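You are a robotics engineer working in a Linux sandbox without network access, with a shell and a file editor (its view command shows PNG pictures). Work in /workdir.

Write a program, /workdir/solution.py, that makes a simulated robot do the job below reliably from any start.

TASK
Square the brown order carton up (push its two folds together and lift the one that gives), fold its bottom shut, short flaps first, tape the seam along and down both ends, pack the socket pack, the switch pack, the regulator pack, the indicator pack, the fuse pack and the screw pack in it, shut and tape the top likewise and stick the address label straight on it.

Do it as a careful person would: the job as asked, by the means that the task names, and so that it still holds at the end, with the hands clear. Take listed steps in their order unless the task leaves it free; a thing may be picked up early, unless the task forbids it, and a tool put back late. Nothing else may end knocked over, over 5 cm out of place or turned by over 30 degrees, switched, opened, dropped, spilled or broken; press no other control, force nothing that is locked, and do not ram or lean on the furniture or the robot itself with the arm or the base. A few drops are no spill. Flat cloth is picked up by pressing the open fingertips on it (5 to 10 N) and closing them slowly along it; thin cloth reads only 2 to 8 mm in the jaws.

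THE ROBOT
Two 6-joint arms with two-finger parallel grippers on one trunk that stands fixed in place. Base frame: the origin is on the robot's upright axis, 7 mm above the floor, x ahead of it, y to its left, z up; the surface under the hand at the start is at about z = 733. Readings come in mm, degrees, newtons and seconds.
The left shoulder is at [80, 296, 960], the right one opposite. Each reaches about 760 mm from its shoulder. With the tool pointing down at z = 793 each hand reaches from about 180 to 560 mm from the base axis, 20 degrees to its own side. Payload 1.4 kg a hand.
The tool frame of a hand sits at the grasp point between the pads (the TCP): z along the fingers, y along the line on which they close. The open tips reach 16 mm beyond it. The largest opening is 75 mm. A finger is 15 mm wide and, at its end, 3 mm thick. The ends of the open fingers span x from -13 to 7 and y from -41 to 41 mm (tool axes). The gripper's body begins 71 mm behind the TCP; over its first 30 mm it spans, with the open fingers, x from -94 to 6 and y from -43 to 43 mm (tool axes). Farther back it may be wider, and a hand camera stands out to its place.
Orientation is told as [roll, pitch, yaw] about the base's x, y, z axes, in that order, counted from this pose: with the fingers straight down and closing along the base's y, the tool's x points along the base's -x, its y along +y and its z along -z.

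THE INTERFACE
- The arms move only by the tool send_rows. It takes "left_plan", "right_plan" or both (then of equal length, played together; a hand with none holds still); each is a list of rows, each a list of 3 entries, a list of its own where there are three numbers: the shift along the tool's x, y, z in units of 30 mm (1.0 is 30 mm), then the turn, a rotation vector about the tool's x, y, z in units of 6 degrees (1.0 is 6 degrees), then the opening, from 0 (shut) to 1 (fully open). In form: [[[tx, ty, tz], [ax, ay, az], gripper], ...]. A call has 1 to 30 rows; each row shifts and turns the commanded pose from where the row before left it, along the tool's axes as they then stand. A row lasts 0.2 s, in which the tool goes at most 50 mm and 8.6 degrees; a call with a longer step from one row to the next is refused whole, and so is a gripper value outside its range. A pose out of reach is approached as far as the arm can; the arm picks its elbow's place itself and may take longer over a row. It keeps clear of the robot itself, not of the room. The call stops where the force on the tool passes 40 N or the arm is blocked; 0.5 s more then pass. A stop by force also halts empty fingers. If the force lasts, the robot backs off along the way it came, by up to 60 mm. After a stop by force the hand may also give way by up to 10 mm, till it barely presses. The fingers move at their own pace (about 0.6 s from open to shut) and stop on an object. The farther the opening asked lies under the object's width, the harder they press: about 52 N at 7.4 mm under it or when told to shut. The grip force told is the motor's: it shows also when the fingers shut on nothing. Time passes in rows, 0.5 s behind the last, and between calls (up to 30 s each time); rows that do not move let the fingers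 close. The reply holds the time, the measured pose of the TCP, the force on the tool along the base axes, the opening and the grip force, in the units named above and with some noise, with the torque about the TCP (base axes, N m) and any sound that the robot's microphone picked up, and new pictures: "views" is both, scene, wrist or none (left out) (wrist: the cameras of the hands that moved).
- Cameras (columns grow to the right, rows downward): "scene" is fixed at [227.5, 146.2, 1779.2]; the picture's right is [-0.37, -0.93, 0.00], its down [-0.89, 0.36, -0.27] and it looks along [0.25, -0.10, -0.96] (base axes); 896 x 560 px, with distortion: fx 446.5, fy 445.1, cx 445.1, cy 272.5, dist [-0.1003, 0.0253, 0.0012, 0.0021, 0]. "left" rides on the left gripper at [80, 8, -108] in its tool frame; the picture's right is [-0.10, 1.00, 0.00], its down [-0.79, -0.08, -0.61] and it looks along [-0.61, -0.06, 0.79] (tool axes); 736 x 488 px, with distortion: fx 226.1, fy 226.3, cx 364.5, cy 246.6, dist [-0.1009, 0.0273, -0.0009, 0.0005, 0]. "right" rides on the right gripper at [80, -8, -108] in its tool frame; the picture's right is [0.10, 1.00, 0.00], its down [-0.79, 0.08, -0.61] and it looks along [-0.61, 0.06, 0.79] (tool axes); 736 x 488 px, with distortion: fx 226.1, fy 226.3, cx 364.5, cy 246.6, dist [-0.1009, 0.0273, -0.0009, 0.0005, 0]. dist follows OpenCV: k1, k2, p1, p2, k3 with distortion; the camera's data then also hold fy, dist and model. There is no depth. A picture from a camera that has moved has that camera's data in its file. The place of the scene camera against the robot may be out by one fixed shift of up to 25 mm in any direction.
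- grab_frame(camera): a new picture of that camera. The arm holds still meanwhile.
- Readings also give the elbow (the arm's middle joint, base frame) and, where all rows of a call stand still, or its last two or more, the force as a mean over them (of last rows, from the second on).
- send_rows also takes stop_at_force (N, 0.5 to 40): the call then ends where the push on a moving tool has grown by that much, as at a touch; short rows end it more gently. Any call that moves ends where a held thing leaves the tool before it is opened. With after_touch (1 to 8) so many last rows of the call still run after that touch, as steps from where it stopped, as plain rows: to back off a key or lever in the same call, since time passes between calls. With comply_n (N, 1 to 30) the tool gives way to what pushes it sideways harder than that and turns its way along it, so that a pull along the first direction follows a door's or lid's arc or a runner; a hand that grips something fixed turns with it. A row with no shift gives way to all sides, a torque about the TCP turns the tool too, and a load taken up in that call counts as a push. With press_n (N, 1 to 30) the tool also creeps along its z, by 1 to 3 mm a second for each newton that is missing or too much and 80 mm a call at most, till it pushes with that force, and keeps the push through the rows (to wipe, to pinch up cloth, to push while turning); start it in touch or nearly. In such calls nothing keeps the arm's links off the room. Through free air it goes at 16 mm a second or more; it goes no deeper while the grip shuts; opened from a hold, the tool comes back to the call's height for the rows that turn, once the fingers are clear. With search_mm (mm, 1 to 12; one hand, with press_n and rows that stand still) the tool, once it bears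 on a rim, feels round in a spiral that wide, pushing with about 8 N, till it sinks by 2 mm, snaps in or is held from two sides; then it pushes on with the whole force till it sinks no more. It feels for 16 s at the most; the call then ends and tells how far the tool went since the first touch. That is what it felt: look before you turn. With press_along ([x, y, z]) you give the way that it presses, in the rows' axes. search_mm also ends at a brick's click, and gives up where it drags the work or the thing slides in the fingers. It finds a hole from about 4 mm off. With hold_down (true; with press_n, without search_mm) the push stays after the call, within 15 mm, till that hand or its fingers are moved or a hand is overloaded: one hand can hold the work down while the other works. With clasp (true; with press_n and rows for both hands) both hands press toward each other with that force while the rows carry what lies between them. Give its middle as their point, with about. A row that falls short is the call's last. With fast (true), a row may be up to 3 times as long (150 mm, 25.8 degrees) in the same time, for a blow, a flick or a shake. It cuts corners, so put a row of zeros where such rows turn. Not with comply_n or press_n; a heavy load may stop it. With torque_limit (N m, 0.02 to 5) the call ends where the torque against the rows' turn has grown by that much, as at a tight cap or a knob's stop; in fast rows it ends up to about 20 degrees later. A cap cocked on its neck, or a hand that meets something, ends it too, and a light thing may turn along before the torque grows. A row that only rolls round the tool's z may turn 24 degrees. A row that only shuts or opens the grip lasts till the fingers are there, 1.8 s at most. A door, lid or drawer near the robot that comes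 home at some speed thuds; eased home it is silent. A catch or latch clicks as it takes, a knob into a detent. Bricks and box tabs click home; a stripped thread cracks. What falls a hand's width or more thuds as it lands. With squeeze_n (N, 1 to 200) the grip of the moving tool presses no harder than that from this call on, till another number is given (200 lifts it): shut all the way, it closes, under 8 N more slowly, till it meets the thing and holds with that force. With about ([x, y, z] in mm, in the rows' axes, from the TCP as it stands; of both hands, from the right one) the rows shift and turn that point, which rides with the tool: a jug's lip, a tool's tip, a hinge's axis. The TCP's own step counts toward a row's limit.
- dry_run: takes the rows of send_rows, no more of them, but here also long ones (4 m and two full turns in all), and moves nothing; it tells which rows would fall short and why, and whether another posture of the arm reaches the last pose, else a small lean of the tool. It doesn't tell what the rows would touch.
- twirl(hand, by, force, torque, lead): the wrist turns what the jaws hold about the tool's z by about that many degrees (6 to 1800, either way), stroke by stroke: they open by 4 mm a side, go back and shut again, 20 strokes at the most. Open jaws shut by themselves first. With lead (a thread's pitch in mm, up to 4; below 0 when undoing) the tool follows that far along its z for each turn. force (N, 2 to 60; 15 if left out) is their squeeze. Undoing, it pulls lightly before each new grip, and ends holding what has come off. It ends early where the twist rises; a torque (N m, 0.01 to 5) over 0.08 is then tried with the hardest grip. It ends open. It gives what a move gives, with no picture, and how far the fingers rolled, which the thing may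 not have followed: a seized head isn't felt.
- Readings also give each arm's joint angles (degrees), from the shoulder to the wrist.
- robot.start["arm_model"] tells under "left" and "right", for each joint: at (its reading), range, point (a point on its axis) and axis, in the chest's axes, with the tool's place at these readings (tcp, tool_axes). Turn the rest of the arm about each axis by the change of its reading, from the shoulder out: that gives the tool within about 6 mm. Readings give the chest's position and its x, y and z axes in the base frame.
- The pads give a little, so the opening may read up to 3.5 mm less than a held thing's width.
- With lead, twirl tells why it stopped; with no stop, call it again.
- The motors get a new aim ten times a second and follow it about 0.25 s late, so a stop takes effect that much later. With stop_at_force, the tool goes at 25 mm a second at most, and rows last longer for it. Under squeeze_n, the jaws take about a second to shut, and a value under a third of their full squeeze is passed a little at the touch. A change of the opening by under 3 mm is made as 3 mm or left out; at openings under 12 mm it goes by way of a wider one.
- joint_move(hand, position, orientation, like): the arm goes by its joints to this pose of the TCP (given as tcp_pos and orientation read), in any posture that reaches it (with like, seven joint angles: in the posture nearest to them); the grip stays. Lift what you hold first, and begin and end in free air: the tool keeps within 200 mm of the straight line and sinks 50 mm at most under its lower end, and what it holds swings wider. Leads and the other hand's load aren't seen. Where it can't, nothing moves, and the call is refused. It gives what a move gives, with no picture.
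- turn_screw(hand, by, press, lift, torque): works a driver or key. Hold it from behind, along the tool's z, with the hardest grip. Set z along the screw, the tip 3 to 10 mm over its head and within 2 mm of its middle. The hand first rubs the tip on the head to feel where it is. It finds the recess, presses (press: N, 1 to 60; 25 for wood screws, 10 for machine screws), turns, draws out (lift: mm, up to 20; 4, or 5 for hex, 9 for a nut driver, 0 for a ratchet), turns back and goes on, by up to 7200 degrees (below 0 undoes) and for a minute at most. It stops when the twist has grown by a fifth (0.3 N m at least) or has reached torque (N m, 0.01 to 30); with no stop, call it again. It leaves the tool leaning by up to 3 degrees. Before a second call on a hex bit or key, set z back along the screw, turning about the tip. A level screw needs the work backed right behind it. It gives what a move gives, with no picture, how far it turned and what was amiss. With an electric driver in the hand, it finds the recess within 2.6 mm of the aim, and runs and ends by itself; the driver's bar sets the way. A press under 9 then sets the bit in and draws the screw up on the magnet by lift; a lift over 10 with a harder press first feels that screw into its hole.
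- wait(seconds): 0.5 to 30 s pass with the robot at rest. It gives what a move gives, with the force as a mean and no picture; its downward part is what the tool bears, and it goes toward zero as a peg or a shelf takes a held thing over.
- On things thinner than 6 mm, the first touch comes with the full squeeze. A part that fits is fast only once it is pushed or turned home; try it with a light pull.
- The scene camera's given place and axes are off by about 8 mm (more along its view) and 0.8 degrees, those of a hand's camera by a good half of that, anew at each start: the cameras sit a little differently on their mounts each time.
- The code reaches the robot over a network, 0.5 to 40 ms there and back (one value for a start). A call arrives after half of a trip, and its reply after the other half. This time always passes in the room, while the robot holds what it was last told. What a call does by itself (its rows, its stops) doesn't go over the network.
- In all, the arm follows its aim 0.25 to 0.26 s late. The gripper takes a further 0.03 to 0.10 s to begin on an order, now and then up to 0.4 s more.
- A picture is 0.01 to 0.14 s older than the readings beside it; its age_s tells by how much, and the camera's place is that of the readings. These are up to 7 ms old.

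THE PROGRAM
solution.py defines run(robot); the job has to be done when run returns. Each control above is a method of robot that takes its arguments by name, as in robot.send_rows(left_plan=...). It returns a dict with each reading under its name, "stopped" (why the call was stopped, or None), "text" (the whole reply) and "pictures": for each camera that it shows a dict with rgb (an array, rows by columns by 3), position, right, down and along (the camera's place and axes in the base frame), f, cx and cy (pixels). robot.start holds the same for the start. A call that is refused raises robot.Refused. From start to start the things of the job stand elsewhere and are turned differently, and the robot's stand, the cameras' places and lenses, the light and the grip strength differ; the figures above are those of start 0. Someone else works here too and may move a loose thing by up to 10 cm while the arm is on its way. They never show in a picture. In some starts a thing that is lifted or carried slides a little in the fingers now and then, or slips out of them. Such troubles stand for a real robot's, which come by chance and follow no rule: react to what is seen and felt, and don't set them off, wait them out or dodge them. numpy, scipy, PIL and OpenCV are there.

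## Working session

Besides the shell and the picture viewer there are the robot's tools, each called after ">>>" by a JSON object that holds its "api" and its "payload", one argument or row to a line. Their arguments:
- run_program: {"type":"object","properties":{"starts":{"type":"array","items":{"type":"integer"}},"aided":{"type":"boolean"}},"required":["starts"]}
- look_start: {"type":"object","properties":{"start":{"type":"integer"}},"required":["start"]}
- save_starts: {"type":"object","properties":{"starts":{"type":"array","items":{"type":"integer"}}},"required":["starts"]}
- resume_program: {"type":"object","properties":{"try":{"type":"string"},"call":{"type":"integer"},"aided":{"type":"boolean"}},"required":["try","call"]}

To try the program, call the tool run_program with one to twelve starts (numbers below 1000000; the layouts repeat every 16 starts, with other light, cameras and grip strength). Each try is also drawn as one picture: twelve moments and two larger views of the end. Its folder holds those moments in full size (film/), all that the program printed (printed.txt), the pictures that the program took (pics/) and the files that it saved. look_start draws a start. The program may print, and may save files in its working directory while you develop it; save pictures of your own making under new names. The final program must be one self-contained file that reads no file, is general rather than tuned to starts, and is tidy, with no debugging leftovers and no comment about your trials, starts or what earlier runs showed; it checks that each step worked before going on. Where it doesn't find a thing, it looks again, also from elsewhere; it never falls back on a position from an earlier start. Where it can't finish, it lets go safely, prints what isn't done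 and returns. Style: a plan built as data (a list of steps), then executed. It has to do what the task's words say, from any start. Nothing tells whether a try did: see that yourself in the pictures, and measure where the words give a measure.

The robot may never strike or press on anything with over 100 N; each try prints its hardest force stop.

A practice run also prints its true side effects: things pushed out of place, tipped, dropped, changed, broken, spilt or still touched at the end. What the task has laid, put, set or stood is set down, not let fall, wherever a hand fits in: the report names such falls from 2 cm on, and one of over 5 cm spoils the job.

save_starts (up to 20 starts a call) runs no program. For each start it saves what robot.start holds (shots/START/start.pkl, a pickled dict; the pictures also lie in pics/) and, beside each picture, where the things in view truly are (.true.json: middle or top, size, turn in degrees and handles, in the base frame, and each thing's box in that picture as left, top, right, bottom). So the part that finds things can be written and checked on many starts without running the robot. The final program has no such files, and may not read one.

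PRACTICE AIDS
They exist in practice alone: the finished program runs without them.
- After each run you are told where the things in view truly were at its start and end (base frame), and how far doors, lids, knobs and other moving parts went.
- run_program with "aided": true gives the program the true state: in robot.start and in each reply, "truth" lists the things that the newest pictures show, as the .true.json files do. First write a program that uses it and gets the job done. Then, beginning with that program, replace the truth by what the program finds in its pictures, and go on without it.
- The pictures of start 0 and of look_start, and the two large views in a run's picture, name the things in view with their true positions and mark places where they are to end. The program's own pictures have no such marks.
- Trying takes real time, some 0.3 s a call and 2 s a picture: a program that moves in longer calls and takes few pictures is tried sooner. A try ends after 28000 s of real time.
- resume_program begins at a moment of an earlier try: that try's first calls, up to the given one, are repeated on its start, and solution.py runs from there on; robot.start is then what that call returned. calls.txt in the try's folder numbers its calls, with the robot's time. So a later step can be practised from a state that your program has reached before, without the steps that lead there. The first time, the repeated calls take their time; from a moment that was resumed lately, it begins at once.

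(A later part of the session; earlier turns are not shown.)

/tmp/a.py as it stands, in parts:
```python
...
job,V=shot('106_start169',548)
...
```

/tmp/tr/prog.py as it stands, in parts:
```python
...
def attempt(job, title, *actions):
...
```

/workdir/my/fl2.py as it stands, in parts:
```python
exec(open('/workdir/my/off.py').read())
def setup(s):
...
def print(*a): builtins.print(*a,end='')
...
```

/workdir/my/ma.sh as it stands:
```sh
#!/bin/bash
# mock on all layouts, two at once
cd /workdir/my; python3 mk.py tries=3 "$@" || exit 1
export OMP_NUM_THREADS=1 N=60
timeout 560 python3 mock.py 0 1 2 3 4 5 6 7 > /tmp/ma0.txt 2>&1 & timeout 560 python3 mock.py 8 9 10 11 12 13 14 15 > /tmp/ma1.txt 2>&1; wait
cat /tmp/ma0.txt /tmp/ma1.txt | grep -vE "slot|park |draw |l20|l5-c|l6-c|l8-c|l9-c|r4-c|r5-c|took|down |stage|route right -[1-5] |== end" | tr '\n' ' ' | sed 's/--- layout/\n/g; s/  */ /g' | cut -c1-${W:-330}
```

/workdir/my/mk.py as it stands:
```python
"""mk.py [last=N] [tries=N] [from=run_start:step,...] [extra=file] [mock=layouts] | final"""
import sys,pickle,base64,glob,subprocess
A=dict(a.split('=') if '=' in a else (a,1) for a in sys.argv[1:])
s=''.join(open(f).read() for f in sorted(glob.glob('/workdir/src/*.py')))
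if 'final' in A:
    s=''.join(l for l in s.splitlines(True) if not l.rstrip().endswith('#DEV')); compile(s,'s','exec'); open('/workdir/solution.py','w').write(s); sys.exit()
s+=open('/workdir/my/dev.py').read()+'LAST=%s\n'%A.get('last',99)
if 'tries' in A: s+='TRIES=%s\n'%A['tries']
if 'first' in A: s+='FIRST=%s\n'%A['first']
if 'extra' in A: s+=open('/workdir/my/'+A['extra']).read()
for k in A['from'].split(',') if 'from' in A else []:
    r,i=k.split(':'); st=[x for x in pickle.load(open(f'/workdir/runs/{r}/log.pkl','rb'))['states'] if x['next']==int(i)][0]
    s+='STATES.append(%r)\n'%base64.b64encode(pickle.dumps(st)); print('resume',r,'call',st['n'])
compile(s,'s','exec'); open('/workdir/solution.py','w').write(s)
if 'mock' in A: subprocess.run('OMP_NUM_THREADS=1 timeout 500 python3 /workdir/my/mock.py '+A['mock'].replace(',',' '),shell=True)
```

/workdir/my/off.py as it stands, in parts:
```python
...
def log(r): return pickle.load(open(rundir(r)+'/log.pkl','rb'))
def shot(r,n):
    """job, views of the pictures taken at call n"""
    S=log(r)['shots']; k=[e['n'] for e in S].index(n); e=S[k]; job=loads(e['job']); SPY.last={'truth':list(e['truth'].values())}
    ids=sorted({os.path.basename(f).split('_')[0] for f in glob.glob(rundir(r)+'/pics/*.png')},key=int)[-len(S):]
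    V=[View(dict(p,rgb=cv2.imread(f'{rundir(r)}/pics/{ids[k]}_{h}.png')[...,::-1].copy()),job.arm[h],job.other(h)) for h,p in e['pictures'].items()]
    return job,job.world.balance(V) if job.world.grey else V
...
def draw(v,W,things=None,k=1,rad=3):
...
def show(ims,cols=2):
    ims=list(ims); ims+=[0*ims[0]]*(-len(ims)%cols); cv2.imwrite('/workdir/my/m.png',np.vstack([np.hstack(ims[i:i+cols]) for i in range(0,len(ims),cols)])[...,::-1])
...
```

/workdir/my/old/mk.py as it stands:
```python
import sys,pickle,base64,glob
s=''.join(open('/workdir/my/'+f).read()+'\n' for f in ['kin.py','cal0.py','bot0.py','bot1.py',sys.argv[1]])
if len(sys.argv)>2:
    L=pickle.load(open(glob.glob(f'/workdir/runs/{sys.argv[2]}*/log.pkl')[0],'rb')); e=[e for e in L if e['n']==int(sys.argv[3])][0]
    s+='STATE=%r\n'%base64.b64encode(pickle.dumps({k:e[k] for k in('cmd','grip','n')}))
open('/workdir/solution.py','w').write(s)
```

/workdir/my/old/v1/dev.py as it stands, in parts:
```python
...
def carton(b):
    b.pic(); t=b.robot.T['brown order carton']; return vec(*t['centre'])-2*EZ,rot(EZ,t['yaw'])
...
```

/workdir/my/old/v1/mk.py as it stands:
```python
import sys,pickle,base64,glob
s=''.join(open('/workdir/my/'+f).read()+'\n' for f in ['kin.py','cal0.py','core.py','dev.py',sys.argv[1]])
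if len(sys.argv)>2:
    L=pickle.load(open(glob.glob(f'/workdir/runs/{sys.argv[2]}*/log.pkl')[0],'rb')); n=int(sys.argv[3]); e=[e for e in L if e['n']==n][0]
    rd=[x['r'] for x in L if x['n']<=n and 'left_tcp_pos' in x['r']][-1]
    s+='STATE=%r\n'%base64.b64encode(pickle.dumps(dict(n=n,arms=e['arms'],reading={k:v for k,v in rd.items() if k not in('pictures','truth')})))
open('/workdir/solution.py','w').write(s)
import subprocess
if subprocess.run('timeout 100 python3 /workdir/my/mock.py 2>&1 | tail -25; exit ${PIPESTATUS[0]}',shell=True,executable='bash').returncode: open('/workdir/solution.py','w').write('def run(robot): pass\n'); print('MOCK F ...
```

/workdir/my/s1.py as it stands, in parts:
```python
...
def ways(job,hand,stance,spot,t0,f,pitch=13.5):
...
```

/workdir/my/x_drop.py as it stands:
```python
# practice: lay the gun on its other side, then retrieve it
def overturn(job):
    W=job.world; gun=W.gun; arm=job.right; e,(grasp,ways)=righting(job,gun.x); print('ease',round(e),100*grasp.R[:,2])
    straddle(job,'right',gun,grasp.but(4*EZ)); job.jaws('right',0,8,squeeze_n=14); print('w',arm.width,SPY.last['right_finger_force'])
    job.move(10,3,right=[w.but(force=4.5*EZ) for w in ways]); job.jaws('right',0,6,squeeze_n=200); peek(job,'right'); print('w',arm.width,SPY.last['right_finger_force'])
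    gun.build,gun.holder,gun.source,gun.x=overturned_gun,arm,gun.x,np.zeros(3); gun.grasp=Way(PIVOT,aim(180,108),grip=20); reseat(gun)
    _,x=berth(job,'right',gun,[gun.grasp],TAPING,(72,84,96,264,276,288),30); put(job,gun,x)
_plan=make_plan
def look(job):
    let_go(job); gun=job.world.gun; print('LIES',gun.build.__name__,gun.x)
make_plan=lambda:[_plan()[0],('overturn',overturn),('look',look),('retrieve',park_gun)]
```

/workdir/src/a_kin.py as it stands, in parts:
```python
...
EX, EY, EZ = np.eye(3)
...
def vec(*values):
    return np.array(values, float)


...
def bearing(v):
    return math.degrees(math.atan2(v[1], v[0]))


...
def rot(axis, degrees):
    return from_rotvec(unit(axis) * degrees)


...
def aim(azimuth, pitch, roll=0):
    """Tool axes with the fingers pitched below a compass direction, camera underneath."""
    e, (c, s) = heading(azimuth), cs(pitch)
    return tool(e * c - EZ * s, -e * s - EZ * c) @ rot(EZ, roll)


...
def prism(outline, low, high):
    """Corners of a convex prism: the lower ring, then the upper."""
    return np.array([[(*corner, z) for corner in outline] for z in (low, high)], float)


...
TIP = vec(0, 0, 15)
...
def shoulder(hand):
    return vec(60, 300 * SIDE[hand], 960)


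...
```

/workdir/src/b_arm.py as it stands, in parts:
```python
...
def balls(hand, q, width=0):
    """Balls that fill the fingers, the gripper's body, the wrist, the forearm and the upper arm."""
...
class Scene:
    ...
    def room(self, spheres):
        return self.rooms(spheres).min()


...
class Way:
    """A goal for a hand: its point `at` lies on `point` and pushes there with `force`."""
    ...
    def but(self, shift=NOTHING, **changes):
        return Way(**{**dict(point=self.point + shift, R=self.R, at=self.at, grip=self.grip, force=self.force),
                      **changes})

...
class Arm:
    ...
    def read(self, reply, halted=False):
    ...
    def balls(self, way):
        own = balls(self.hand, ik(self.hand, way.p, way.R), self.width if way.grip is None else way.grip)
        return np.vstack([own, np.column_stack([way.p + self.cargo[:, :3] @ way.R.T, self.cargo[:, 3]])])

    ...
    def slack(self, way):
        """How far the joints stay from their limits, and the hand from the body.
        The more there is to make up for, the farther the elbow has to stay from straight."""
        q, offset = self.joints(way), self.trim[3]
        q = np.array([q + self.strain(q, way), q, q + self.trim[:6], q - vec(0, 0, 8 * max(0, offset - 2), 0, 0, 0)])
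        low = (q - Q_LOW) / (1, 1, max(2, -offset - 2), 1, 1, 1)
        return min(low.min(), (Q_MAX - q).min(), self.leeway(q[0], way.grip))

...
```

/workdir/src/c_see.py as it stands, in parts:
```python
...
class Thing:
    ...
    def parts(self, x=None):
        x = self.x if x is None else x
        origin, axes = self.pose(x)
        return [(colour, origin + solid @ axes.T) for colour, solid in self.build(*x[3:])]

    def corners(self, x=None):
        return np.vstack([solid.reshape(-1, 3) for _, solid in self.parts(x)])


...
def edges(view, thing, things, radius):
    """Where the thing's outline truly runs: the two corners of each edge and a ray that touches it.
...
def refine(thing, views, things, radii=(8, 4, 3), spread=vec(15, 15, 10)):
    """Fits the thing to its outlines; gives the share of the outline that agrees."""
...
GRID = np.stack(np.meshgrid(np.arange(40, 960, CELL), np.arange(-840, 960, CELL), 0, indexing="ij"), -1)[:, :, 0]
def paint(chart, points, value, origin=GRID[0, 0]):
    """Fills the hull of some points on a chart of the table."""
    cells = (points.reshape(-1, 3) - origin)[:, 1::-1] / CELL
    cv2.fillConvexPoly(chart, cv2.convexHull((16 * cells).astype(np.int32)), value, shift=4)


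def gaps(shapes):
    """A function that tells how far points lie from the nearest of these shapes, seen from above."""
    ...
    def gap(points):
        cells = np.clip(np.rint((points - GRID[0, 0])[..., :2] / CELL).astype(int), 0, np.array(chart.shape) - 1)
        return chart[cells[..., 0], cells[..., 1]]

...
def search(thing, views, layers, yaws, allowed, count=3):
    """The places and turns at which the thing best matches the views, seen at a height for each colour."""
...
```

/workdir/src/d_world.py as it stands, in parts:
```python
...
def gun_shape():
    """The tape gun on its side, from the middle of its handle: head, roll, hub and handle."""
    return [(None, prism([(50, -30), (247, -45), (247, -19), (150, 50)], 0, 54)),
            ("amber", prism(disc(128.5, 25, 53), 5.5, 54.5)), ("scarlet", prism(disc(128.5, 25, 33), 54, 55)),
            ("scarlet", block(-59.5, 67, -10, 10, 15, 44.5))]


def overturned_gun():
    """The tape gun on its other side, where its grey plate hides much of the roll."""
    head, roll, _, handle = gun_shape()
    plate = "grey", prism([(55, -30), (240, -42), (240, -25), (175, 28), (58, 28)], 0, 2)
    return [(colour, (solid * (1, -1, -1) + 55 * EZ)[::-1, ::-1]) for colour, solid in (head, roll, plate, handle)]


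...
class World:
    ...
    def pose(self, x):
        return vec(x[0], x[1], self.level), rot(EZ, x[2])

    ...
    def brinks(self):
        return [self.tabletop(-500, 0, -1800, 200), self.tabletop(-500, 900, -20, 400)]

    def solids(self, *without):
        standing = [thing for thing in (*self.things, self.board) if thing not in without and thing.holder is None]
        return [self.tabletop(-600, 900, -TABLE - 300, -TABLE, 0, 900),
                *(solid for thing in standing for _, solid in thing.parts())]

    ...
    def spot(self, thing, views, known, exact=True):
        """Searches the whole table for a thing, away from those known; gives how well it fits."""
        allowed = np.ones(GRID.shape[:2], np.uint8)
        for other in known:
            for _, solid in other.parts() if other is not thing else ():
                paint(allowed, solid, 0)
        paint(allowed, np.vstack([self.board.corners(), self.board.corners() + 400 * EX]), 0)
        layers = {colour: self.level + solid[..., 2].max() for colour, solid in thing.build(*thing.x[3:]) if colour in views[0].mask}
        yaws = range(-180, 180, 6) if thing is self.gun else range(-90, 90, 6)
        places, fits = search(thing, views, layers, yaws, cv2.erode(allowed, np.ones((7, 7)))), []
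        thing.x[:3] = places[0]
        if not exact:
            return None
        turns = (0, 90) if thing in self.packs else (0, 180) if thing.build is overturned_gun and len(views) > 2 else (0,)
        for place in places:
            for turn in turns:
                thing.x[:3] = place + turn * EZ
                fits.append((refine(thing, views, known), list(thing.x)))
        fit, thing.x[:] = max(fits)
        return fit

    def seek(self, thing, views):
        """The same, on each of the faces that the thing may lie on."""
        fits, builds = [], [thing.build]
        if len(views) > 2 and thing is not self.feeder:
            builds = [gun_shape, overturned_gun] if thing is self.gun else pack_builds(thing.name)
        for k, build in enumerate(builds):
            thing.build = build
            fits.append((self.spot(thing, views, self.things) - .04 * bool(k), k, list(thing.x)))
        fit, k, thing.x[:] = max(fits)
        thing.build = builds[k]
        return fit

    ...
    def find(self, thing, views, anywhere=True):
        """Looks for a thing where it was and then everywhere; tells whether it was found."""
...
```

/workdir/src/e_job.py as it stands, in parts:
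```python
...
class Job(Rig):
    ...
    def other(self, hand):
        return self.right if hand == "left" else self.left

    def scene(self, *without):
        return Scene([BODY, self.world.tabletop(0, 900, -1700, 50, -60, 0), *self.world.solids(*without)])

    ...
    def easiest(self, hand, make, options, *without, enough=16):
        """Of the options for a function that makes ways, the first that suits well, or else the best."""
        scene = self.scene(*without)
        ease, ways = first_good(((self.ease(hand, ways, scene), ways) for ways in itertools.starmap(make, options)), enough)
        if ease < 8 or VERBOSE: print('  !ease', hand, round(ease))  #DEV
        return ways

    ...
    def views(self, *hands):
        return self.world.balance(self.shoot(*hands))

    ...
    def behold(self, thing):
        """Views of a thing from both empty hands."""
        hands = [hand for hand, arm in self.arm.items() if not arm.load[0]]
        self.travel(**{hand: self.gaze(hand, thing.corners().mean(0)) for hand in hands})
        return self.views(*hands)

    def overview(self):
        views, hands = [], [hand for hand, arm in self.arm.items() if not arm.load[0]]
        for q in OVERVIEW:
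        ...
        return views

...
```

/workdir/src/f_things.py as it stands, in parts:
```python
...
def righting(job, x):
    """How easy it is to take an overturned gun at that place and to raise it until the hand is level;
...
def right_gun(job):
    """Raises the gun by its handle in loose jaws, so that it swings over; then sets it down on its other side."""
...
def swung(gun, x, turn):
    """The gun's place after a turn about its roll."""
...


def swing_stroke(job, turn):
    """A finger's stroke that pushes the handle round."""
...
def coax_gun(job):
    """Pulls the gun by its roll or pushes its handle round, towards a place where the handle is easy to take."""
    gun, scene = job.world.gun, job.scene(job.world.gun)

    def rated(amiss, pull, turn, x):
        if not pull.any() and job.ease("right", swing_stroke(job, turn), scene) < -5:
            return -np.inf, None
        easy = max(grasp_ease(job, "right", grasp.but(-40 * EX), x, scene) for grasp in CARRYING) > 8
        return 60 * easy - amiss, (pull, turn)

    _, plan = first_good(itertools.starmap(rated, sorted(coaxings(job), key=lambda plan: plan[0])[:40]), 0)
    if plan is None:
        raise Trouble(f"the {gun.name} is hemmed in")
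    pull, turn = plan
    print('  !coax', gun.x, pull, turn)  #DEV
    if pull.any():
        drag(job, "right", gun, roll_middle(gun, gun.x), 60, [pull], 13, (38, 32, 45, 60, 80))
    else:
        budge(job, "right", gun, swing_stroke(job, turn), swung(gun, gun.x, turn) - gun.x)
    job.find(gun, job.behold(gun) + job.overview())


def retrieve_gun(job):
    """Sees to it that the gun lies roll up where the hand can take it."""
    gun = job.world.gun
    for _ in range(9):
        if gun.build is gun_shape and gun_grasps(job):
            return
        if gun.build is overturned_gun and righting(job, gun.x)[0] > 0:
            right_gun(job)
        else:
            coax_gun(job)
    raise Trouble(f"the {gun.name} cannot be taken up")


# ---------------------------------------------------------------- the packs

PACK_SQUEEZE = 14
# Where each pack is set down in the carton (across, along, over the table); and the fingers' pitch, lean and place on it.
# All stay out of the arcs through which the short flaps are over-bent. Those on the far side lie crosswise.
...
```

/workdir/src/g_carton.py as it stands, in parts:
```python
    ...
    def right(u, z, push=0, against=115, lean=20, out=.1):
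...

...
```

View /workdir/my/m.png

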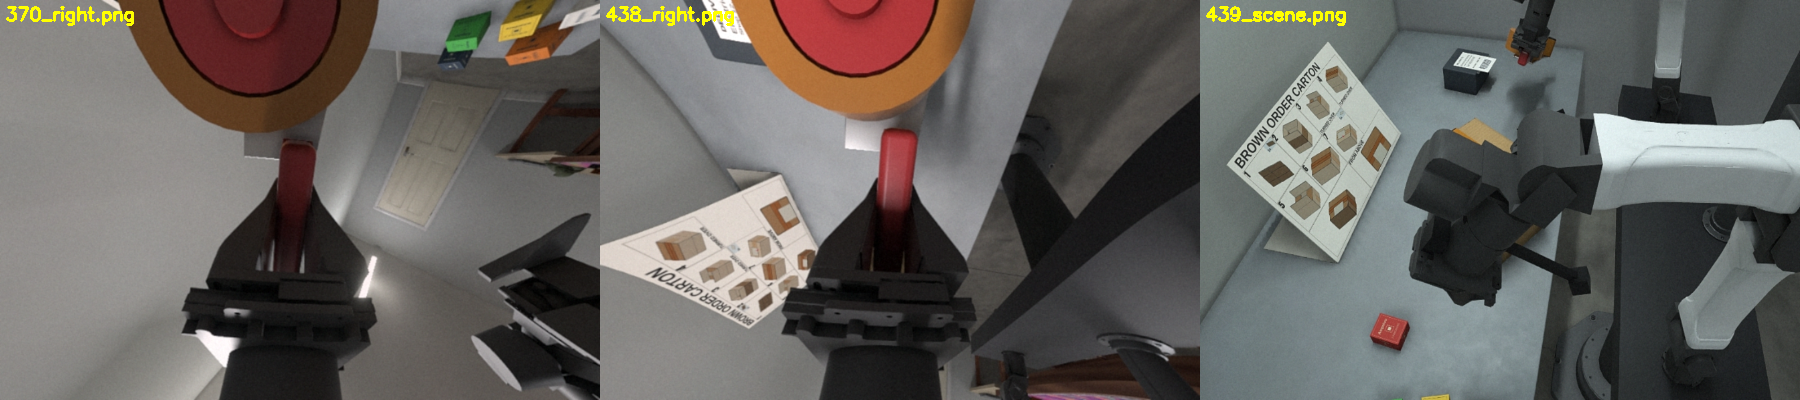

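```bash
cd /workdir && sed -n 262,317p src/d_world.py; grep -n "def prism" -A8 src/*.py; grep -n "def faces" -A10 src/*.py;  grep -n "def search" -A28 src/c_see.py; cat my/off.py
```

```text
        self.find_board(views)
        for i, thing in enumerate(self.things):
            self.spot(thing, views, self.things[:i], False)
        self.turn_carton_right(views)
        self.trim_finely(views, self.things, (14, 8, 5))
        self.turn_carton_right(views)
        self.find_board(views)
        fits = {thing: self.seek(thing, views) for thing in self.things[1:]}
        self.trim_finely(views, [self.carton, *(thing for thing in fits if fits[thing] > .25)], (4, 3))
        self.find_corner(views)

    def find_carton(self, views, anywhere):
        """Fits the carton's place, turn and squareness, and the folds of its loose flaps."""
        carton = self.carton
        stiff = self.stance == UPRIGHT or self.stance == UPTURNED and carton.x[4] > 60
        steps = vec(25, 25, 12, 20 if self.stance == LYING else .9 if stiff else 4,
                    *(30 if i in self.loose else .01 for i in range(4, 8)))[:len(carton.x)]
        if anywhere:
            cover(carton, views, "brown", steps)
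        fit = refine(carton, views, self.things, spread=vec(15, 15, 10, *steps[3:] / 5))
        if stiff:
            carton.x[3] = np.clip(carton.x[3], 87, 93)
        return fit

    def stand(self, stance, x):
        """Puts the carton in a stance; what x does not tell of its shape is as usual for that stance."""
        self.stance, (self.carton.build, shape) = stance, STANCES[stance]
        self.carton.x = vec(*x, *shape[len(x) - 3:])

    def tell_stance(self, views):
        """After a turn that may have failed, keeps the stance that fits best; the tipped carton shows less outline."""
        place, fits = self.carton.x[:3], []
        for stance, shape in self.stances:
            self.stand(stance, (*place, *shape))
            fits.append((self.find_carton(views, True) + .1 * (stance == TIPPED), stance, shape))
        _, stance, shape = max(fits)
        self.stand(stance, (*place, *shape))

    def find(self, thing, views, anywhere=True):
        """Looks for a thing where it was and then everywhere; tells whether it was found."""
        before = thing.x.copy(), thing.build
        if thing is self.carton:
            fit = self.find_carton(views, anywhere)
        else:
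            fit = refine(thing, views, self.things, (12, 6, 3))
            if anywhere and (fit < .6 or thing in self.packs and len(views) > 2):
                near = thing.x.copy(), thing.build
                anew = self.seek(thing, views) - .1 * (norm((thing.x - near[0])[:2]) > 30)
                if anew < fit:
                    thing.x, thing.build = near
                fit = max(fit, anew)
        note(self, thing, before[0], fit)  #DEV
        found = fit >= .3 and (anywhere or abs(thing.x - before[0])[:3].max() < 12)
        if not found:
            thing.x, thing.build = before
        return found
src/a_kin.py:95:def prism(outline, low, high):
src/a_kin.py-96-    """Corners of a convex prism: the lower ring, then the upper."""
src/a_kin.py-97-    return np.array([[(*corner, z) for corner in outline] for z in (low, high)], float)
src/a_kin.py-98-
src/a_kin.py-99-
src/a_kin.py-100-def block(x0, x1, y0, y1, z0=0, z1=1):
src/a_kin.py-101-    return prism(rectangle(x0, x1, y0, y1), z0, z1)
src/a_kin.py-102-
src/a_kin.py-103-
src/a_kin.py:104:def faces(solid):
src/a_kin.py-105-    """Outward normals and offsets of a prism's sides, bottom and top."""
src/a_kin.py-106-    low, high = solid
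src/a_kin.py-107-    sides = np.cross(np.roll(low, -1, 0) - low, high - low)
src/a_kin.py-108-    end = cross(low[1] - low[0], low[2] - low[1])
src/a_kin.py-109-    normals, points = np.vstack([sides, end, end]), np.vstack([low, low[0], high[0]])
src/a_kin.py-110-    outward = np.sign(((points - solid.mean((0, 1))) * normals).sum(1))
src/a_kin.py-111-    normals = normals * (outward / np.linalg.norm(normals, axis=1))[:, None]
src/a_kin.py-112-    return normals, (normals * points).sum(1)
src/a_kin.py-113-
src/a_kin.py-114-
271:def search(thing, views, layers, yaws, allowed, count=3):
272-    """The places and turns at which the thing best matches the views, seen at a height for each colour."""
273-    charts = {colour: overhead(views, colour, z) for colour, z in layers.items()}
274-    charts = {colour: np.maximum(chart, np.percentile(chart, 70)) for colour, chart in charts.items()}
275-    parts, scores = thing.build(*thing.x[3:]), []
276-    half = int(max(np.linalg.norm(solid[..., :2], axis=-1).max() for _, solid in parts) / CELL) + 5
277-    for yaw in yaws:
278-        score = 0
279-        for colour, chart in charts.items():
280-            inside, whole = np.zeros((2, 2 * half + 1, 2 * half + 1), np.uint8)
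281-            for shade, solid in parts:
282-                for image, value in ((whole, 1), (inside, int(shade == colour))):
283-                    paint(image, solid @ rot(EZ, yaw).T, value, -half * CELL)
284-            around = cv2.dilate(whole, cv2.getStructuringElement(cv2.MORPH_ELLIPSE, (7, 7))) - inside
285-            score = score + cv2.filter2D(chart, -1, inside / inside.sum() - around / around.sum())
286-        scores.append(score * allowed)
287-    best, turn, places = np.max(scores, 0), np.argmax(scores, 0), []
288-    for _ in range(count):
289-        cell = np.unravel_index(best.argmax(), best.shape)
290-        places.append((float(best[cell]), vec(*GRID[cell][:2], yaws[turn[cell]])))
291-        best[np.linalg.norm(GRID - GRID[cell], axis=-1) < 30] = 0
292-    return [place for score, place in places if score >= .6 * places[0][0]]
293-
294-
295-def landmark(views, colour):
296-    """A small patch of one colour that many views agree on: its place, and each view's ray to it."""
297-    blobs = []
298-    for view in views:
299-        count, labels, stats, middles = cv2.connectedComponentsWithStats(view.mask[colour])
"""offline loader"""
import pickle,glob,sys,time,os
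sys.path.insert(0,'/workdir/my'); os.makedirs('/tmp/off',exist_ok=True); os.chdir('/tmp/off')
for f in sorted(glob.glob('/workdir/src/*.py'))+['/workdir/my/dev.py']: exec(compile(open(f).read(),f,'exec'))
from builtins import print
SPY=types.SimpleNamespace(n=0,last={})
def rundir(r): return glob.glob(f'/workdir/runs/{r}')[0]
def log(r): return pickle.load(open(rundir(r)+'/log.pkl','rb'))
def shot(r,n):
    """job, views of the pictures taken at call n"""
    S=log(r)['shots']; k=[e['n'] for e in S].index(n); e=S[k]; job=loads(e['job']); SPY.last={'truth':list(e['truth'].values())}
    ids=sorted({os.path.basename(f).split('_')[0] for f in glob.glob(rundir(r)+'/pics/*.png')},key=int)[-len(S):]
    V=[View(dict(p,rgb=cv2.imread(f'{rundir(r)}/pics/{ids[k]}_{h}.png')[...,::-1].copy()),job.arm[h],job.other(h)) for h,p in e['pictures'].items()]
    return job,job.world.balance(V) if job.world.grey else V
def load(s):
    L=pickle.load(open(glob.glob(f'/workdir/runs/{"059" if s<8 else "060"}_start{s}/log.pkl')[0],'rb')); T={t['name']:t for e in L for t in e['r'].get('truth',[])}
    A={h:Arm(h,L[0]['r']) for h in HANDS}; V=[]
    for e in L:
        if 'left' not in e['r'].get('pictures',{}): continue
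        for h,a in A.items(): a.sent=e['arms'][h]['sent']; a.read(e['r'])
        for h,o in zip(HANDS,HANDS[::-1]): V.append(View(e['r']['pictures'][h],A[h],A[o]))
    return A,V,T
def draw(v,W,things=None,k=1,rad=3):
    i=cv2.resize(v.rgb,None,fx=k,fy=k,interpolation=cv2.INTER_CUBIC); eye=v.pose()[0]
    for t in things or W.things:
        for c,sd in t.parts():
            C=sd.reshape(-1,3)
            for a,b in outline(sd,eye):
                P=(v.project(np.linspace(C[a],C[b],8))+.5)*k-.5; P=P[abs(P).max(1)<3000]
                if len(P)>1: cv2.polylines(i,[(P*16).astype(np.int32)],False,(0,255,255),1,cv2.LINE_AA,4)
        if rad:
            for r in edges(v,t,W.things,rad)[0][2]: cv2.circle(i,tuple(((r[:2]/r[2]*v.focus+v.middle+.5)*k).astype(int).tolist()),2,(255,0,255),-1)
    return i
def show(ims,cols=2):
    ims=list(ims); ims+=[0*ims[0]]*(-len(ims)%cols); cv2.imwrite('/workdir/my/m.png',np.vstack([np.hstack(ims[i:i+cols]) for i in range(0,len(ims),cols)])[...,::-1])
def mockjob(L):
    job=Job(types.SimpleNamespace(start=pickle.load(open(f'/workdir/shots/{L}/start.pkl','rb')))); W=job.world
    W.level,X,tr,W.board.x,W.corner=pickle.load(open(f'/tmp/cal{L}.pkl','rb'))
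    for t,x in zip(W.things,X): t.x=x
    for a,x in zip(W.arms.values(),tr): a.trim=x
    job.station=choose_station(W); return job
def freefit(v,W):
    p0,R0=v.pose(); best=(-1,)
    things=[t for t in W.things if not t.holder]; C=[t.corners() for t in things]
    for s in ((0,0,0),(12,0,0),(12,0,-12),(0,0,-12),(22,0,-5)):
        x=vec(*s,0,0,0)
        for rad in (14,9,6,4,3):
            v.pose=lambda x=x:(p0+x[:3],from_rotvec(x[3:])@R0)
            M=[edges(v,t,W.things,rad)[0] for t in things]
            x,r=solve(lambda x:np.concatenate([misses((p0+x[:3],from_rotvec(x[3:])@R0),c,m) for c,m in zip(C,M)]),x,vec(15,15,15,3,3,3),max(.8,rad/5),3,np.zeros(6))
        best=max(best,(np.exp(-r*r/2).sum(),list(x)))
    x=vec(*best[1]); v.pose=lambda:(p0+x[:3],from_rotvec(x[3:])@R0); tcp=v.arm.place(v.q)[0]
    return round(best[0]),x,x[:3]+(from_rotvec(x[3:])-np.eye(3))@(tcp-p0)
def plot(x,Y,title='',w=420,h=250):
    im=np.full((h,w,3),255,np.uint8); Y=np.array(Y).reshape(len(x),-1); lo,hi=min(Y.min(),0),max(Y.max(),0); x0,x1=min(x),max(x)
    X=lambda v:int(35+(v-x0)/(x1-x0+1e-9)*(w-45)); Z=lambda v:int(h-20-(v-lo)/(hi-lo+1e-9)*(h-40))
    def ticks(a,b): st=min(s for s in (.1,.2,.5,1,2,5,10,20,50,100,200,500) if (b-a)/s<8); return np.arange(math.ceil(a/st)*st,b+1e-9,st)
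    for t in ticks(lo,hi): cv2.line(im,(35,Z(t)),(w,Z(t)),(215,215,215) if t else (120,120,120)); cv2.putText(im,'%g'%round(t,1),(2,Z(t)+4),0,.4,(0,0,0))
    for t in ticks(x0,x1): cv2.line(im,(X(t),15),(X(t),h-15),(215,215,215)); cv2.putText(im,'%g'%round(t,1),(X(t)-10,h-3),0,.4,(0,0,0))
    for y,c in zip(Y.T,((255,0,0),(0,160,0),(0,0,255),(200,150,0))):
        for a,b in zip(x,y): cv2.circle(im,(X(a),Z(b)),2,c,-1)
    cv2.putText(im,title,(40,12),0,.45,(0,0,0)); return im
```

```bash
cd /workdir && python3 - <<'E'
p='src/d_world.py'; s=open(p).read()
s=s.replace('''def overturned_gun():
    """The tape gun on its other side, where its grey plate hides much of the roll."""
    head, roll, _, handle = gun_shape()
    plate = "grey", prism([(55, -30), (240, -42), (240, -25), (175, 28), (58, 28)], 0, 2)
    return [(colour, (solid * (1, -1, -1) + 55 * EZ)[::-1, ::-1]) for colour, solid in (head, roll, plate, handle)]
''','''def plated_gun():
    """The same with the grey plate on which it lies, and without the hub."""
    head, roll, _, handle = gun_shape()
    return [head, roll, ("grey", prism([(55, -30), (240, -42), (240, -25), (175, 28), (58, 28)], 0, 2)), handle]


def overturned_gun():
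    """The tape gun on its other side, where the plate hides much of the roll."""
    return [(colour, (solid * (1, -1, -1) + 55 * EZ)[::-1, ::-1]) for colour, solid in plated_gun()]


def upended_gun():
    """The tape gun on edge: it stands on its roll and on its handle's end, with the plate to the right."""
    axes = rot(EY, -21) @ rot(EX, -90)
    return [(colour, solid @ axes.T + (0, -27.5, 30.6)) for colour, solid in plated_gun()]
''')
s=s.replace("builds = [gun_shape, overturned_gun] if","builds = [gun_shape, overturned_gun, upended_gun] if")
open(p,'w').write(s)
E
grep -n "def paint" -A6 src/c_see.py; grep -n "def gaps" -A14 src/*.py; grep -n "def outline" -A10 src/c_see.py
cat > /tmp/t1.py <<'E'
exec(open('/workdir/my/off.py').read())
r='132_start273'; ns=[e['n'] for e in log(r)['shots']]; print(ns)
for last in (230,245,278,300):
    k=ns.index(last); V=[]
    for n in ns[k-3:k+1]: job,v=shot(r,n); V+=v
    W=job.world; g=W.gun
    for b in (gun_shape,overturned_gun,upended_gun):
        g.build=b; t=time.time(); f=W.spot(g,V,W.things); print(last,b.__name__,'%.2f'%f,g.x,sum(edges(v,g,W.things,3)[1] for v in V),'%.1fs'%(time.time()-t))
show([draw(v,W,[g]) for v in V if v.arm.hand=='right'])
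E
timeout 200 python3 /tmp/t1.py
```

```text
241:def paint(chart, points, value, origin=GRID[0, 0]):
242-    """Fills the hull of some points on a chart of the table."""
243-    cells = (points.reshape(-1, 3) - origin)[:, 1::-1] / CELL
244-    cv2.fillConvexPoly(chart, cv2.convexHull((16 * cells).astype(np.int32)), value, shift=4)
245-
246-
247-def gaps(shapes):
src/c_see.py:247:def gaps(shapes):
src/c_see.py-248-    """A function that tells how far points lie from the nearest of these shapes, seen from above."""
src/c_see.py-249-    chart = np.ones(GRID.shape[:2], np.uint8)
src/c_see.py-250-    for shape in shapes:
src/c_see.py-251-        paint(chart, shape, 0)
src/c_see.py-252-    chart = CELL * cv2.distanceTransform(chart, cv2.DIST_L2, 5)
src/c_see.py-253-
src/c_see.py-254-    def gap(points):
src/c_see.py-255-        cells = np.clip(np.rint((points - GRID[0, 0])[..., :2] / CELL).astype(int), 0, np.array(chart.shape) - 1)
src/c_see.py-256-        return chart[cells[..., 0], cells[..., 1]]
src/c_see.py-257-
src/c_see.py-258-    return gap
src/c_see.py-259-
src/c_see.py-260-
src/c_see.py-261-def overhead(views, colour, z):
130:def outline(solid, eye):
131-    """The pairs of corners that bound a prism as seen from the eye, each pair in the same sense."""
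132-    normals, offsets = faces(solid)
133-    front, n = normals @ eye > offsets, solid.shape[1]
134-    rays = solid.reshape(-1, 3) - eye
135-    return [(a, b) if cross(rays[a], rays[b]) @ rays.mean(0) < 0 else (b, a) for i in range(n)
136-            for a, b, other in ((i, (i + 1) % n, n), (n + i, n + (i + 1) % n, n + 1), (i, n + i, (i - 1) % n))
137-            if front[i] != front[other]]
138-
139-
140-def edges(view, thing, things, radius):
[224, 226, 228, 230, 232, 237, 239, 241, 243, 245, 247, 249, 255, 257, 259, 261, 263, 272, 274, 276, 278, 280, 282, 284, 286, 288, 294, 296, 298, 300, 302, 304, 306, 308, 310, 316, 318, 320, 322, 324, 326, 328, 330, 332, 338, 340, 342, 344, 346, 348, 350, 352, 354]
230 gun_shape 0.24 [600 -215 -46] 339 1.1s
230 overturned_gun 0.50 [605 -203 150] 89 1.2s
230 upended_gun 0.17 [584 -192 158] 161 0.9s
245 gun_shape 0.23 [531 -209 -47] 292 1.0s
245 overturned_gun 0.60 [536 -199 151] 78 1.3s
245 upended_gun 0.16 [527 -194 158] 171 0.9s
278 gun_shape 0.18 [406 -108 -47] 183 1.0s
278 overturned_gun 0.21 [413 -110 151] 112 1.2s
278 upended_gun 0.56 [407 -108 -39] 131 0.9s
300 gun_shape 0.20 [393 -126 -39] 207 1.0s
300 overturned_gun 0.20 [402 -120 -20] 149 1.3s
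300 upended_gun 0.57 [395 -126 -32] 162 0.9s
```

View /workdir/my/m.png

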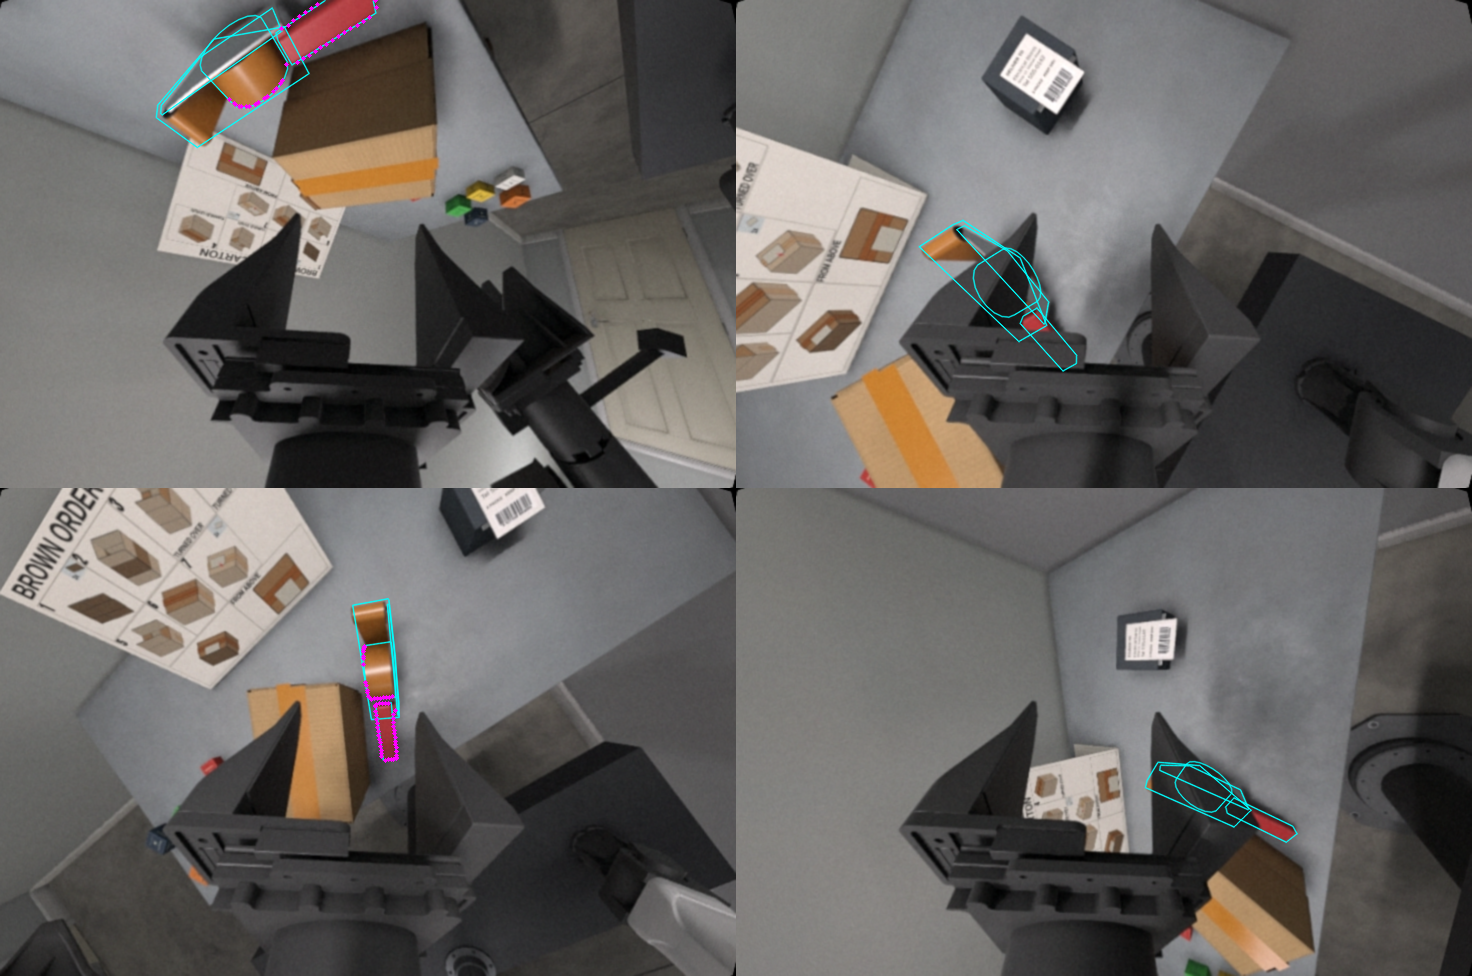

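```bash
cd /workdir && python3 - <<'E'
p='src/d_world.py'; s=open(p).read()
old=s[s.index("        allowed = np.ones(GRID.shape[:2], np.uint8)\n        for other in known:"):s.index("        fit, thing.x[:] = max(fits)\n        return fit\n\n    def seek")]
new='''        allowed = np.ones(GRID.shape[:2], np.uint8)
        taken = [solid for other in known if other is not thing for _, solid in other.parts()]
        for solid in (*taken, np.vstack([self.board.corners(), self.board.corners() + 400 * EX])):
            paint(allowed, solid, 0)
        layers = {colour: self.level + solid[..., 2].max() for colour, solid in thing.build(*thing.x[3:])
                  if colour in views[0].mask}
        yaws = range(-180, 180, 6) if thing is self.gun else range(-90, 90, 6)
        places, fits = search(thing, views, layers, yaws, cv2.erode(allowed, np.ones((7, 7)))), []
        thing.x[:3] = places[0]
        if not exact:
            return None
        either_way = thing.build is overturned_gun and len(views) > 2
        for place, turn in itertools.product(places, (0, 90) if thing in self.packs else (0, 180) if either_way else (0,)):
            thing.x[:3] = place + turn * EZ
            fit = refine(thing, views, known)
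            fits.append((fit * np.mean(gaps(taken)(thing.corners()) > 0) ** 2 if either_way else fit, list(thing.x)))
'''
s=s.replace(old,new); open(p,'w').write(s)
p='src/f_things.py'; s=open(p).read()
s=s.replace('''        budge(job, "right", gun, swing_stroke(job, turn), swung(gun, gun.x, turn) - gun.x)
    job.find(gun, job.behold(gun) + job.overview())
''','''        budge(job, "right", gun, swing_stroke(job, turn), swung(gun, gun.x, turn) - gun.x)


def tip_gun(job):
    """Pushes a gun that stands on edge over: onto its plate, if there is room on that side."""
    world, gun = job.world, job.world.gun
    (origin, axes), gap = gun.pose(), gaps([*world.solids(gun), *world.brinks()])
    fallen = vec((0, 60, 0), (90, 125, 0), (150, 135, 0), (200, 180, 0))
    side = max((-1, 1), key=lambda side: min(5, *gap(origin + fallen * (1, side, 1) @ axes.T)))
    push = 90 * side * axes[:, 1]

    def descent(spot, pitch, roll):
        point = origin + axes @ spot - .55 * push
        way = Way(point, aim(bearing(point - shoulder("right")), pitch, roll), TIP, 0)
        return [way.but(50 * EZ), way]

    high, low = job.easiest("right", descent, itertools.product(((121, 0, 85), (198, 0, 135)), (80, 65, 52, 40, 28), (0, 90, -90)),
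                            enough=6)
    print('  !tip', gun.x, side, low.point)  #DEV
    budge(job, "right", gun, [high, low, low.but(push), high.but(push)], .6 * push)
''')
s=s.replace('''        if gun.build is overturned_gun and righting(job, gun.x)[0] > 0:
            right_gun(job)
        else:
            coax_gun(job)
''','''        if gun.build is overturned_gun and righting(job, gun.x)[0] > 0:
            right_gun(job)
        else:
            (tip_gun if gun.build is upended_gun else coax_gun)(job)
            job.find(gun, job.behold(gun) + job.overview())
''')
open(p,'w').write(s)
E
cat >> /tmp/t1.py <<'E'
def budge(job,hand,thing,ways,out): print([ (w.point,round(job.right.slack(w)),round(job.scene(thing).room(job.right.balls(w)))) for w in ways],100*ways[0].R[:,2],100*ways[0].R[:,1])
tip_gun(job)
r='131_start282'; ns=[e['n'] for e in log(r)['shots']]
for last in (252,268,283,303,319,334):
    k=ns.index(last); V=[]
    for n in ns[k-3:k+1]: job,v=shot(r,n); V+=v
    W=job.world; g=W.gun; o=[]
    for b in (gun_shape,overturned_gun,upended_gun):
        g.build=b; f=W.spot(g,V,W.things); o.append('%.2f %s'%(f,g.x))
    print(last,*o)
E
timeout 200 python3 /tmp/t1.py | tail -n +2; cat my/x_drop.py | head -0
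```

```text
230 gun_shape 0.24 [600 -215 -46] 339 1.1s
230 overturned_gun 0.50 [611 -206 -30] 227 1.4s
230 upended_gun 0.17 [584 -192 158] 161 1.0s
245 gun_shape 0.23 [531 -209 -47] 292 1.1s
245 overturned_gun 0.49 [540 -201 -30] 191 1.4s
245 upended_gun 0.16 [527 -194 158] 171 0.9s
278 gun_shape 0.18 [406 -108 -47] 183 1.0s
278 overturned_gun 0.20 [466 -135 -18] 113 1.3s
278 upended_gun 0.56 [407 -108 -39] 131 0.9s
300 gun_shape 0.20 [393 -126 -39] 207 1.0s
300 overturned_gun 0.20 [402 -120 -20] 149 1.3s
300 upended_gun 0.57 [395 -126 -32] 162 0.9s
  !tip [395 -126 -32] -1 [590 -189 882]
[(array([590, -189, 932]), 15, 56), (array([590, -189, 882]), 20, 39), (array([542, -265, 882]), 28, 53), (array([542, -265, 932]), 24, 62)] [41 9 -91] [89 19 42]
252 0.31 [731 -73 -106] 0.60 [742 -75 -87] 0.28 [740 -64 109]
268 0.26 [653 -156 -106] 0.57 [666 -158 -89] 0.11 [480 530 -132]
283 0.30 [614 -173 -104] 0.57 [627 -175 -87] 0.14 [478 529 -133]
303 0.32 [606 -173 -102] 0.60 [616 -174 -83] 0.13 [481 529 -132]
319 0.33 [603 -174 -99] 0.60 [612 -174 -80] 0.13 [479 531 -132]
334 0.25 [477 -276 -18] 0.55 [479 -268 0] 0.17 [480 -262 -179]
```

```bash
cd /workdir && sed -n '447,451p' runs/132_start273/calls.txt; grep -n "solution" my/mock.py | head -3; (bash my/ma.sh > /tmp/ma_out.txt 2>&1 &) ; sleep 8; cat > my/x_real.py <<'E'
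# practice: go on from a moment at which the gun stands on edge
def before(job,i):
    if i==11:
        gun=job.world.gun
        for a in job.arm.values(): a.read(SPY.start,True); a.grip=min(75,a.width)
        gun.build,gun.x=overturned_gun,vec(542,-199,-30)
        job.taped=True; job.world.carton.x[6:]=90
        attempt(job,'x',let_go); print('LIES',gun.build.__name__,gun.x)
E
python3 my/mk.py from=127_start273:11 last=11 tries=3 extra=x_real.py
```

```text
447 958.5 s send_rows
448 961.3 s send_rows
449 962.0 s send_rows
450 975.3 s send_rows
451 976.1 s send_rows
4:src=open(os.environ.get('PROG','/workdir/solution.py')).read()
7:    exec(compile(src,os.environ.get('PROG','/workdir/solution.py'),'exec')); STATES=[]; TRIES=1; VERBOSE=os.environ.get('V')
resume 127_start273 call 218
```

>>> {"api": "resume_program", "payload": {
  "try": "132_start273",
  "call": 449,
  "aided": true
}}

```text
start 273: the program ran to its end; ended at 1078 s after 46 calls; force stops 0; side effects: none; picture: runs/135_start273/film.png
truly, at the start (base frame, mm): brown order carton middle [482.0, 87.0, 745.0], turned -107.0 degrees; socket pack middle [334.0, 183.0, 765.0], turned -130.0 degrees; brown order carton inside top [437.0, 101.0, 822.0], turned -107.0 degrees; switch pack middle [494.0, 296.0, 765.0], turned -165.0 degrees; regulator pack middle [672.0, 69.0, 764.0], turned 118.0 degrees; indicator pack middle [610.0, 266.0, 757.0], turned -176.0 degrees; fuse pack middle [698.0, 334.0, 759.0], turned 173.0 degrees; screw pack middle [688.0, -26.0, 758.0], turned -125.0 degrees; address label middle [605.0, -518.0, 818.0], turned -98.0 degrees; brown order carton left bottom flap middle [408.0, 146.0, 751.0], turned to 0.0 degrees (shut 90.0, open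 0.0); brown order carton front bottom flap middle [394.0, 114.0, 745.0], turned to 0.0 degrees (shut 90.0, open 0.0); brown order carton back bottom flap middle [350.0, -29.0, 754.0], turned to 0.0 degrees (shut 90.0, open 0.0); brown order carton back wall middle [438.0, -56.0, 754.0], turned to 178.0 degrees (shut 90.0, open 0.0); brown order carton left wall middle [492.0, 121.0, 751.0], turned to 2.0 degrees (shut 90.0, open 0.0); brown order carton back top flap middle [525.0, -83.0, 754.0], turned to 0.0 degrees (shut 90.0, open 0.0); brown order carton left top flap middle [576.0, 95.0, 751.0], turned to 0.0 degrees (shut 90.0, open 0.0)
truly, at the end (base frame, mm): brown order carton middle [446.0, -50.0, 872.0], turned -20.0 degrees; socket pack middle [532.0, 449.0, 765.0], turned 108.0 degrees; brown order carton inside top [472.0, 22.0, 919.0], turned -20.0 degrees; switch pack middle [530.0, 570.0, 765.0], turned 119.0 degrees; regulator pack middle [389.0, 510.0, 764.0], turned 123.0 degrees; indicator pack middle [582.0, 299.0, 757.0], turned -94.0 degrees; fuse pack middle [450.0, 425.0, 759.0], turned -162.0 degrees; screw pack middle [370.0, 416.0, 758.0], turned -69.0 degrees; address label middle [605.0, -518.0, 818.0], turned -98.0 degrees; brown order carton left bottom flap middle [405.0, 44.0, 919.0], turned to 93.2 degrees (shut 90.0, open 0.0); brown order carton front bottom flap middle [459.0, -15.0, 925.0], turned to 90.3 degrees (shut 90.0, open 0.0); brown order carton left wall middle [370.0, 59.0, 872.0], turned to 87.4 degrees (shut 90.0, open 0.0); brown order carton back bottom flap middle [492.0, 56.0, 925.0], turned to 90.3 degrees (shut 90.0, open 0.0); brown order carton back wall middle [504.0, 92.0, 872.0], turned to 92.6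 degrees (shut 90.0, open 0.0); brown order carton right bottom flap middle [545.0, -3.0, 920.0], turned to 91.7 degrees (shut 90.0, open 0.0); brown order carton left top flap middle [370.0, 59.0, 785.0], turned to -0.0 degrees (shut 90.0, open 0.0)
truly, parts that move: brown order carton left bottom flap turns from 90 (shut) to 0 (open) degrees: 0 at the start, 0 to 93.3 on the way, 93.2 at the end; brown order carton front bottom flap turns from 90 (shut) to 0 (open) degrees: 0 at the start, 0 to 90.3 on the way, 90.3 at the end; brown order carton back bottom flap turns from 90 (shut) to 0 (open) degrees: 0 at the start, 0 to 90.3 on the way, 90.3 at the end; brown order carton back wall turns from 90 (shut) to 0 (open) degrees: 178 at the start, 92.6 to 178 on the way, 92.6 at the end; brown order carton left wall turns from 90 (shut) to 0 (open) degrees: 2 at the start, 2 to 87.4 on the way, 87.4 at the end; brown order carton back top flap turns from 90 (shut) to 0 (open) degrees: 0 at the start, 0 to 0.7 on the way, 0.7 at the end; brown order carton left top flap turns from 90 (shut) to 0 (open) degrees: 0 at the start, 0 to 0 on the way, -0 at the end; brown order carton right wall turns from 90 (shut) to 0 (open) degrees: 87.4 at the start, 87.4 to 87.4 on the way, 87.4 at the end
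```

```bash
cd /workdir && cut -c1-190 runs/135_start273/out.txt | grep -v '!ease' | head -50; cat /tmp/ma_out.txt
```

```text
218 resumed -430.8 [array([-143, -306, -123]), array([-148, 300, -108])]
218 == 11 tape the bottom seam t962 real 0
230    see carton [475 21 69 90 90 90 90 90] d [19 33 8] 0.58 err [4 -3 -1] 
230    see tape [409 -117 -124] d [-133 82 -94] 0.28  
230    see socket [531 453 -71] d [18 -49 -4] 0.80 err [0 2 1] 
230    see switch [528 572 -60] d [111 65 -90] 0.74 err [-1 1 1] 
230    see regulator [386 513 -55] d [44 137 -70] 0.66 err [-2 1 2] 
230    see fuse [449 429 18] d [19 9 -90] 0.74 err [0 2 0] 
230    see screw [368 418 -69] d [33 -82 -195] 0.68 err [-0 1 0] 
230 LIES overturned_gun [542 -199 -30]
232    see tape [542 -199 -30] d [0 0 0] 0.00 err [134 -84 -86] 
234    see tape [413 -111 57] d [-129 88 87] 0.33 err [5 3 1] 
234 tape the bottom seam: the tape gun lies elsewhere now
246    see indicator [582 302 -92] d [1 1 -178] 0.62 err [1 1 2] 
248    see tape [403 -123 56] d [-3 -1 -0] 0.37 err [-5 -8 -0] 
254   !swung 0.24 [6 -0 13] 129.8526801608585 21.8 held err [26 1 -20]
257    down [2 1 3] held err [26 0 -25]
261    see tape [226 -651 13] d [-12 -6 4] 0.40 err [2 -2 1] 
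264 == end t1077 real 125

 0 
 1 
 2 
 3 
 4 
 5 9 !route right 0 (0, 3, 9, 1) [16, 16] [186 -196 1138] 
 6 
 7 15 !near r6-carton -14 
 8 23 !route left -3 (0, 2, 4, 1) [16, 16] [191 189 1141] 
 9 
 10 15 !route left 0 (0, 2, 12, 1) [14, 16] [186 219 1126] 
 11 9 !route left -2 (0, 3, 4, 1) [14, 16] [214 180 1139] 
 12 
 13 9 !route right 0 (0, 6, 4, 1) [16, 16] [311 -48 905] 
 14 
 15 13 !near r18-label feeder 1 14 !near r18-label feeder 1 14 !route right 0 (0, 2, 4, 1) [1, 16] [200 -168 1135] 
```

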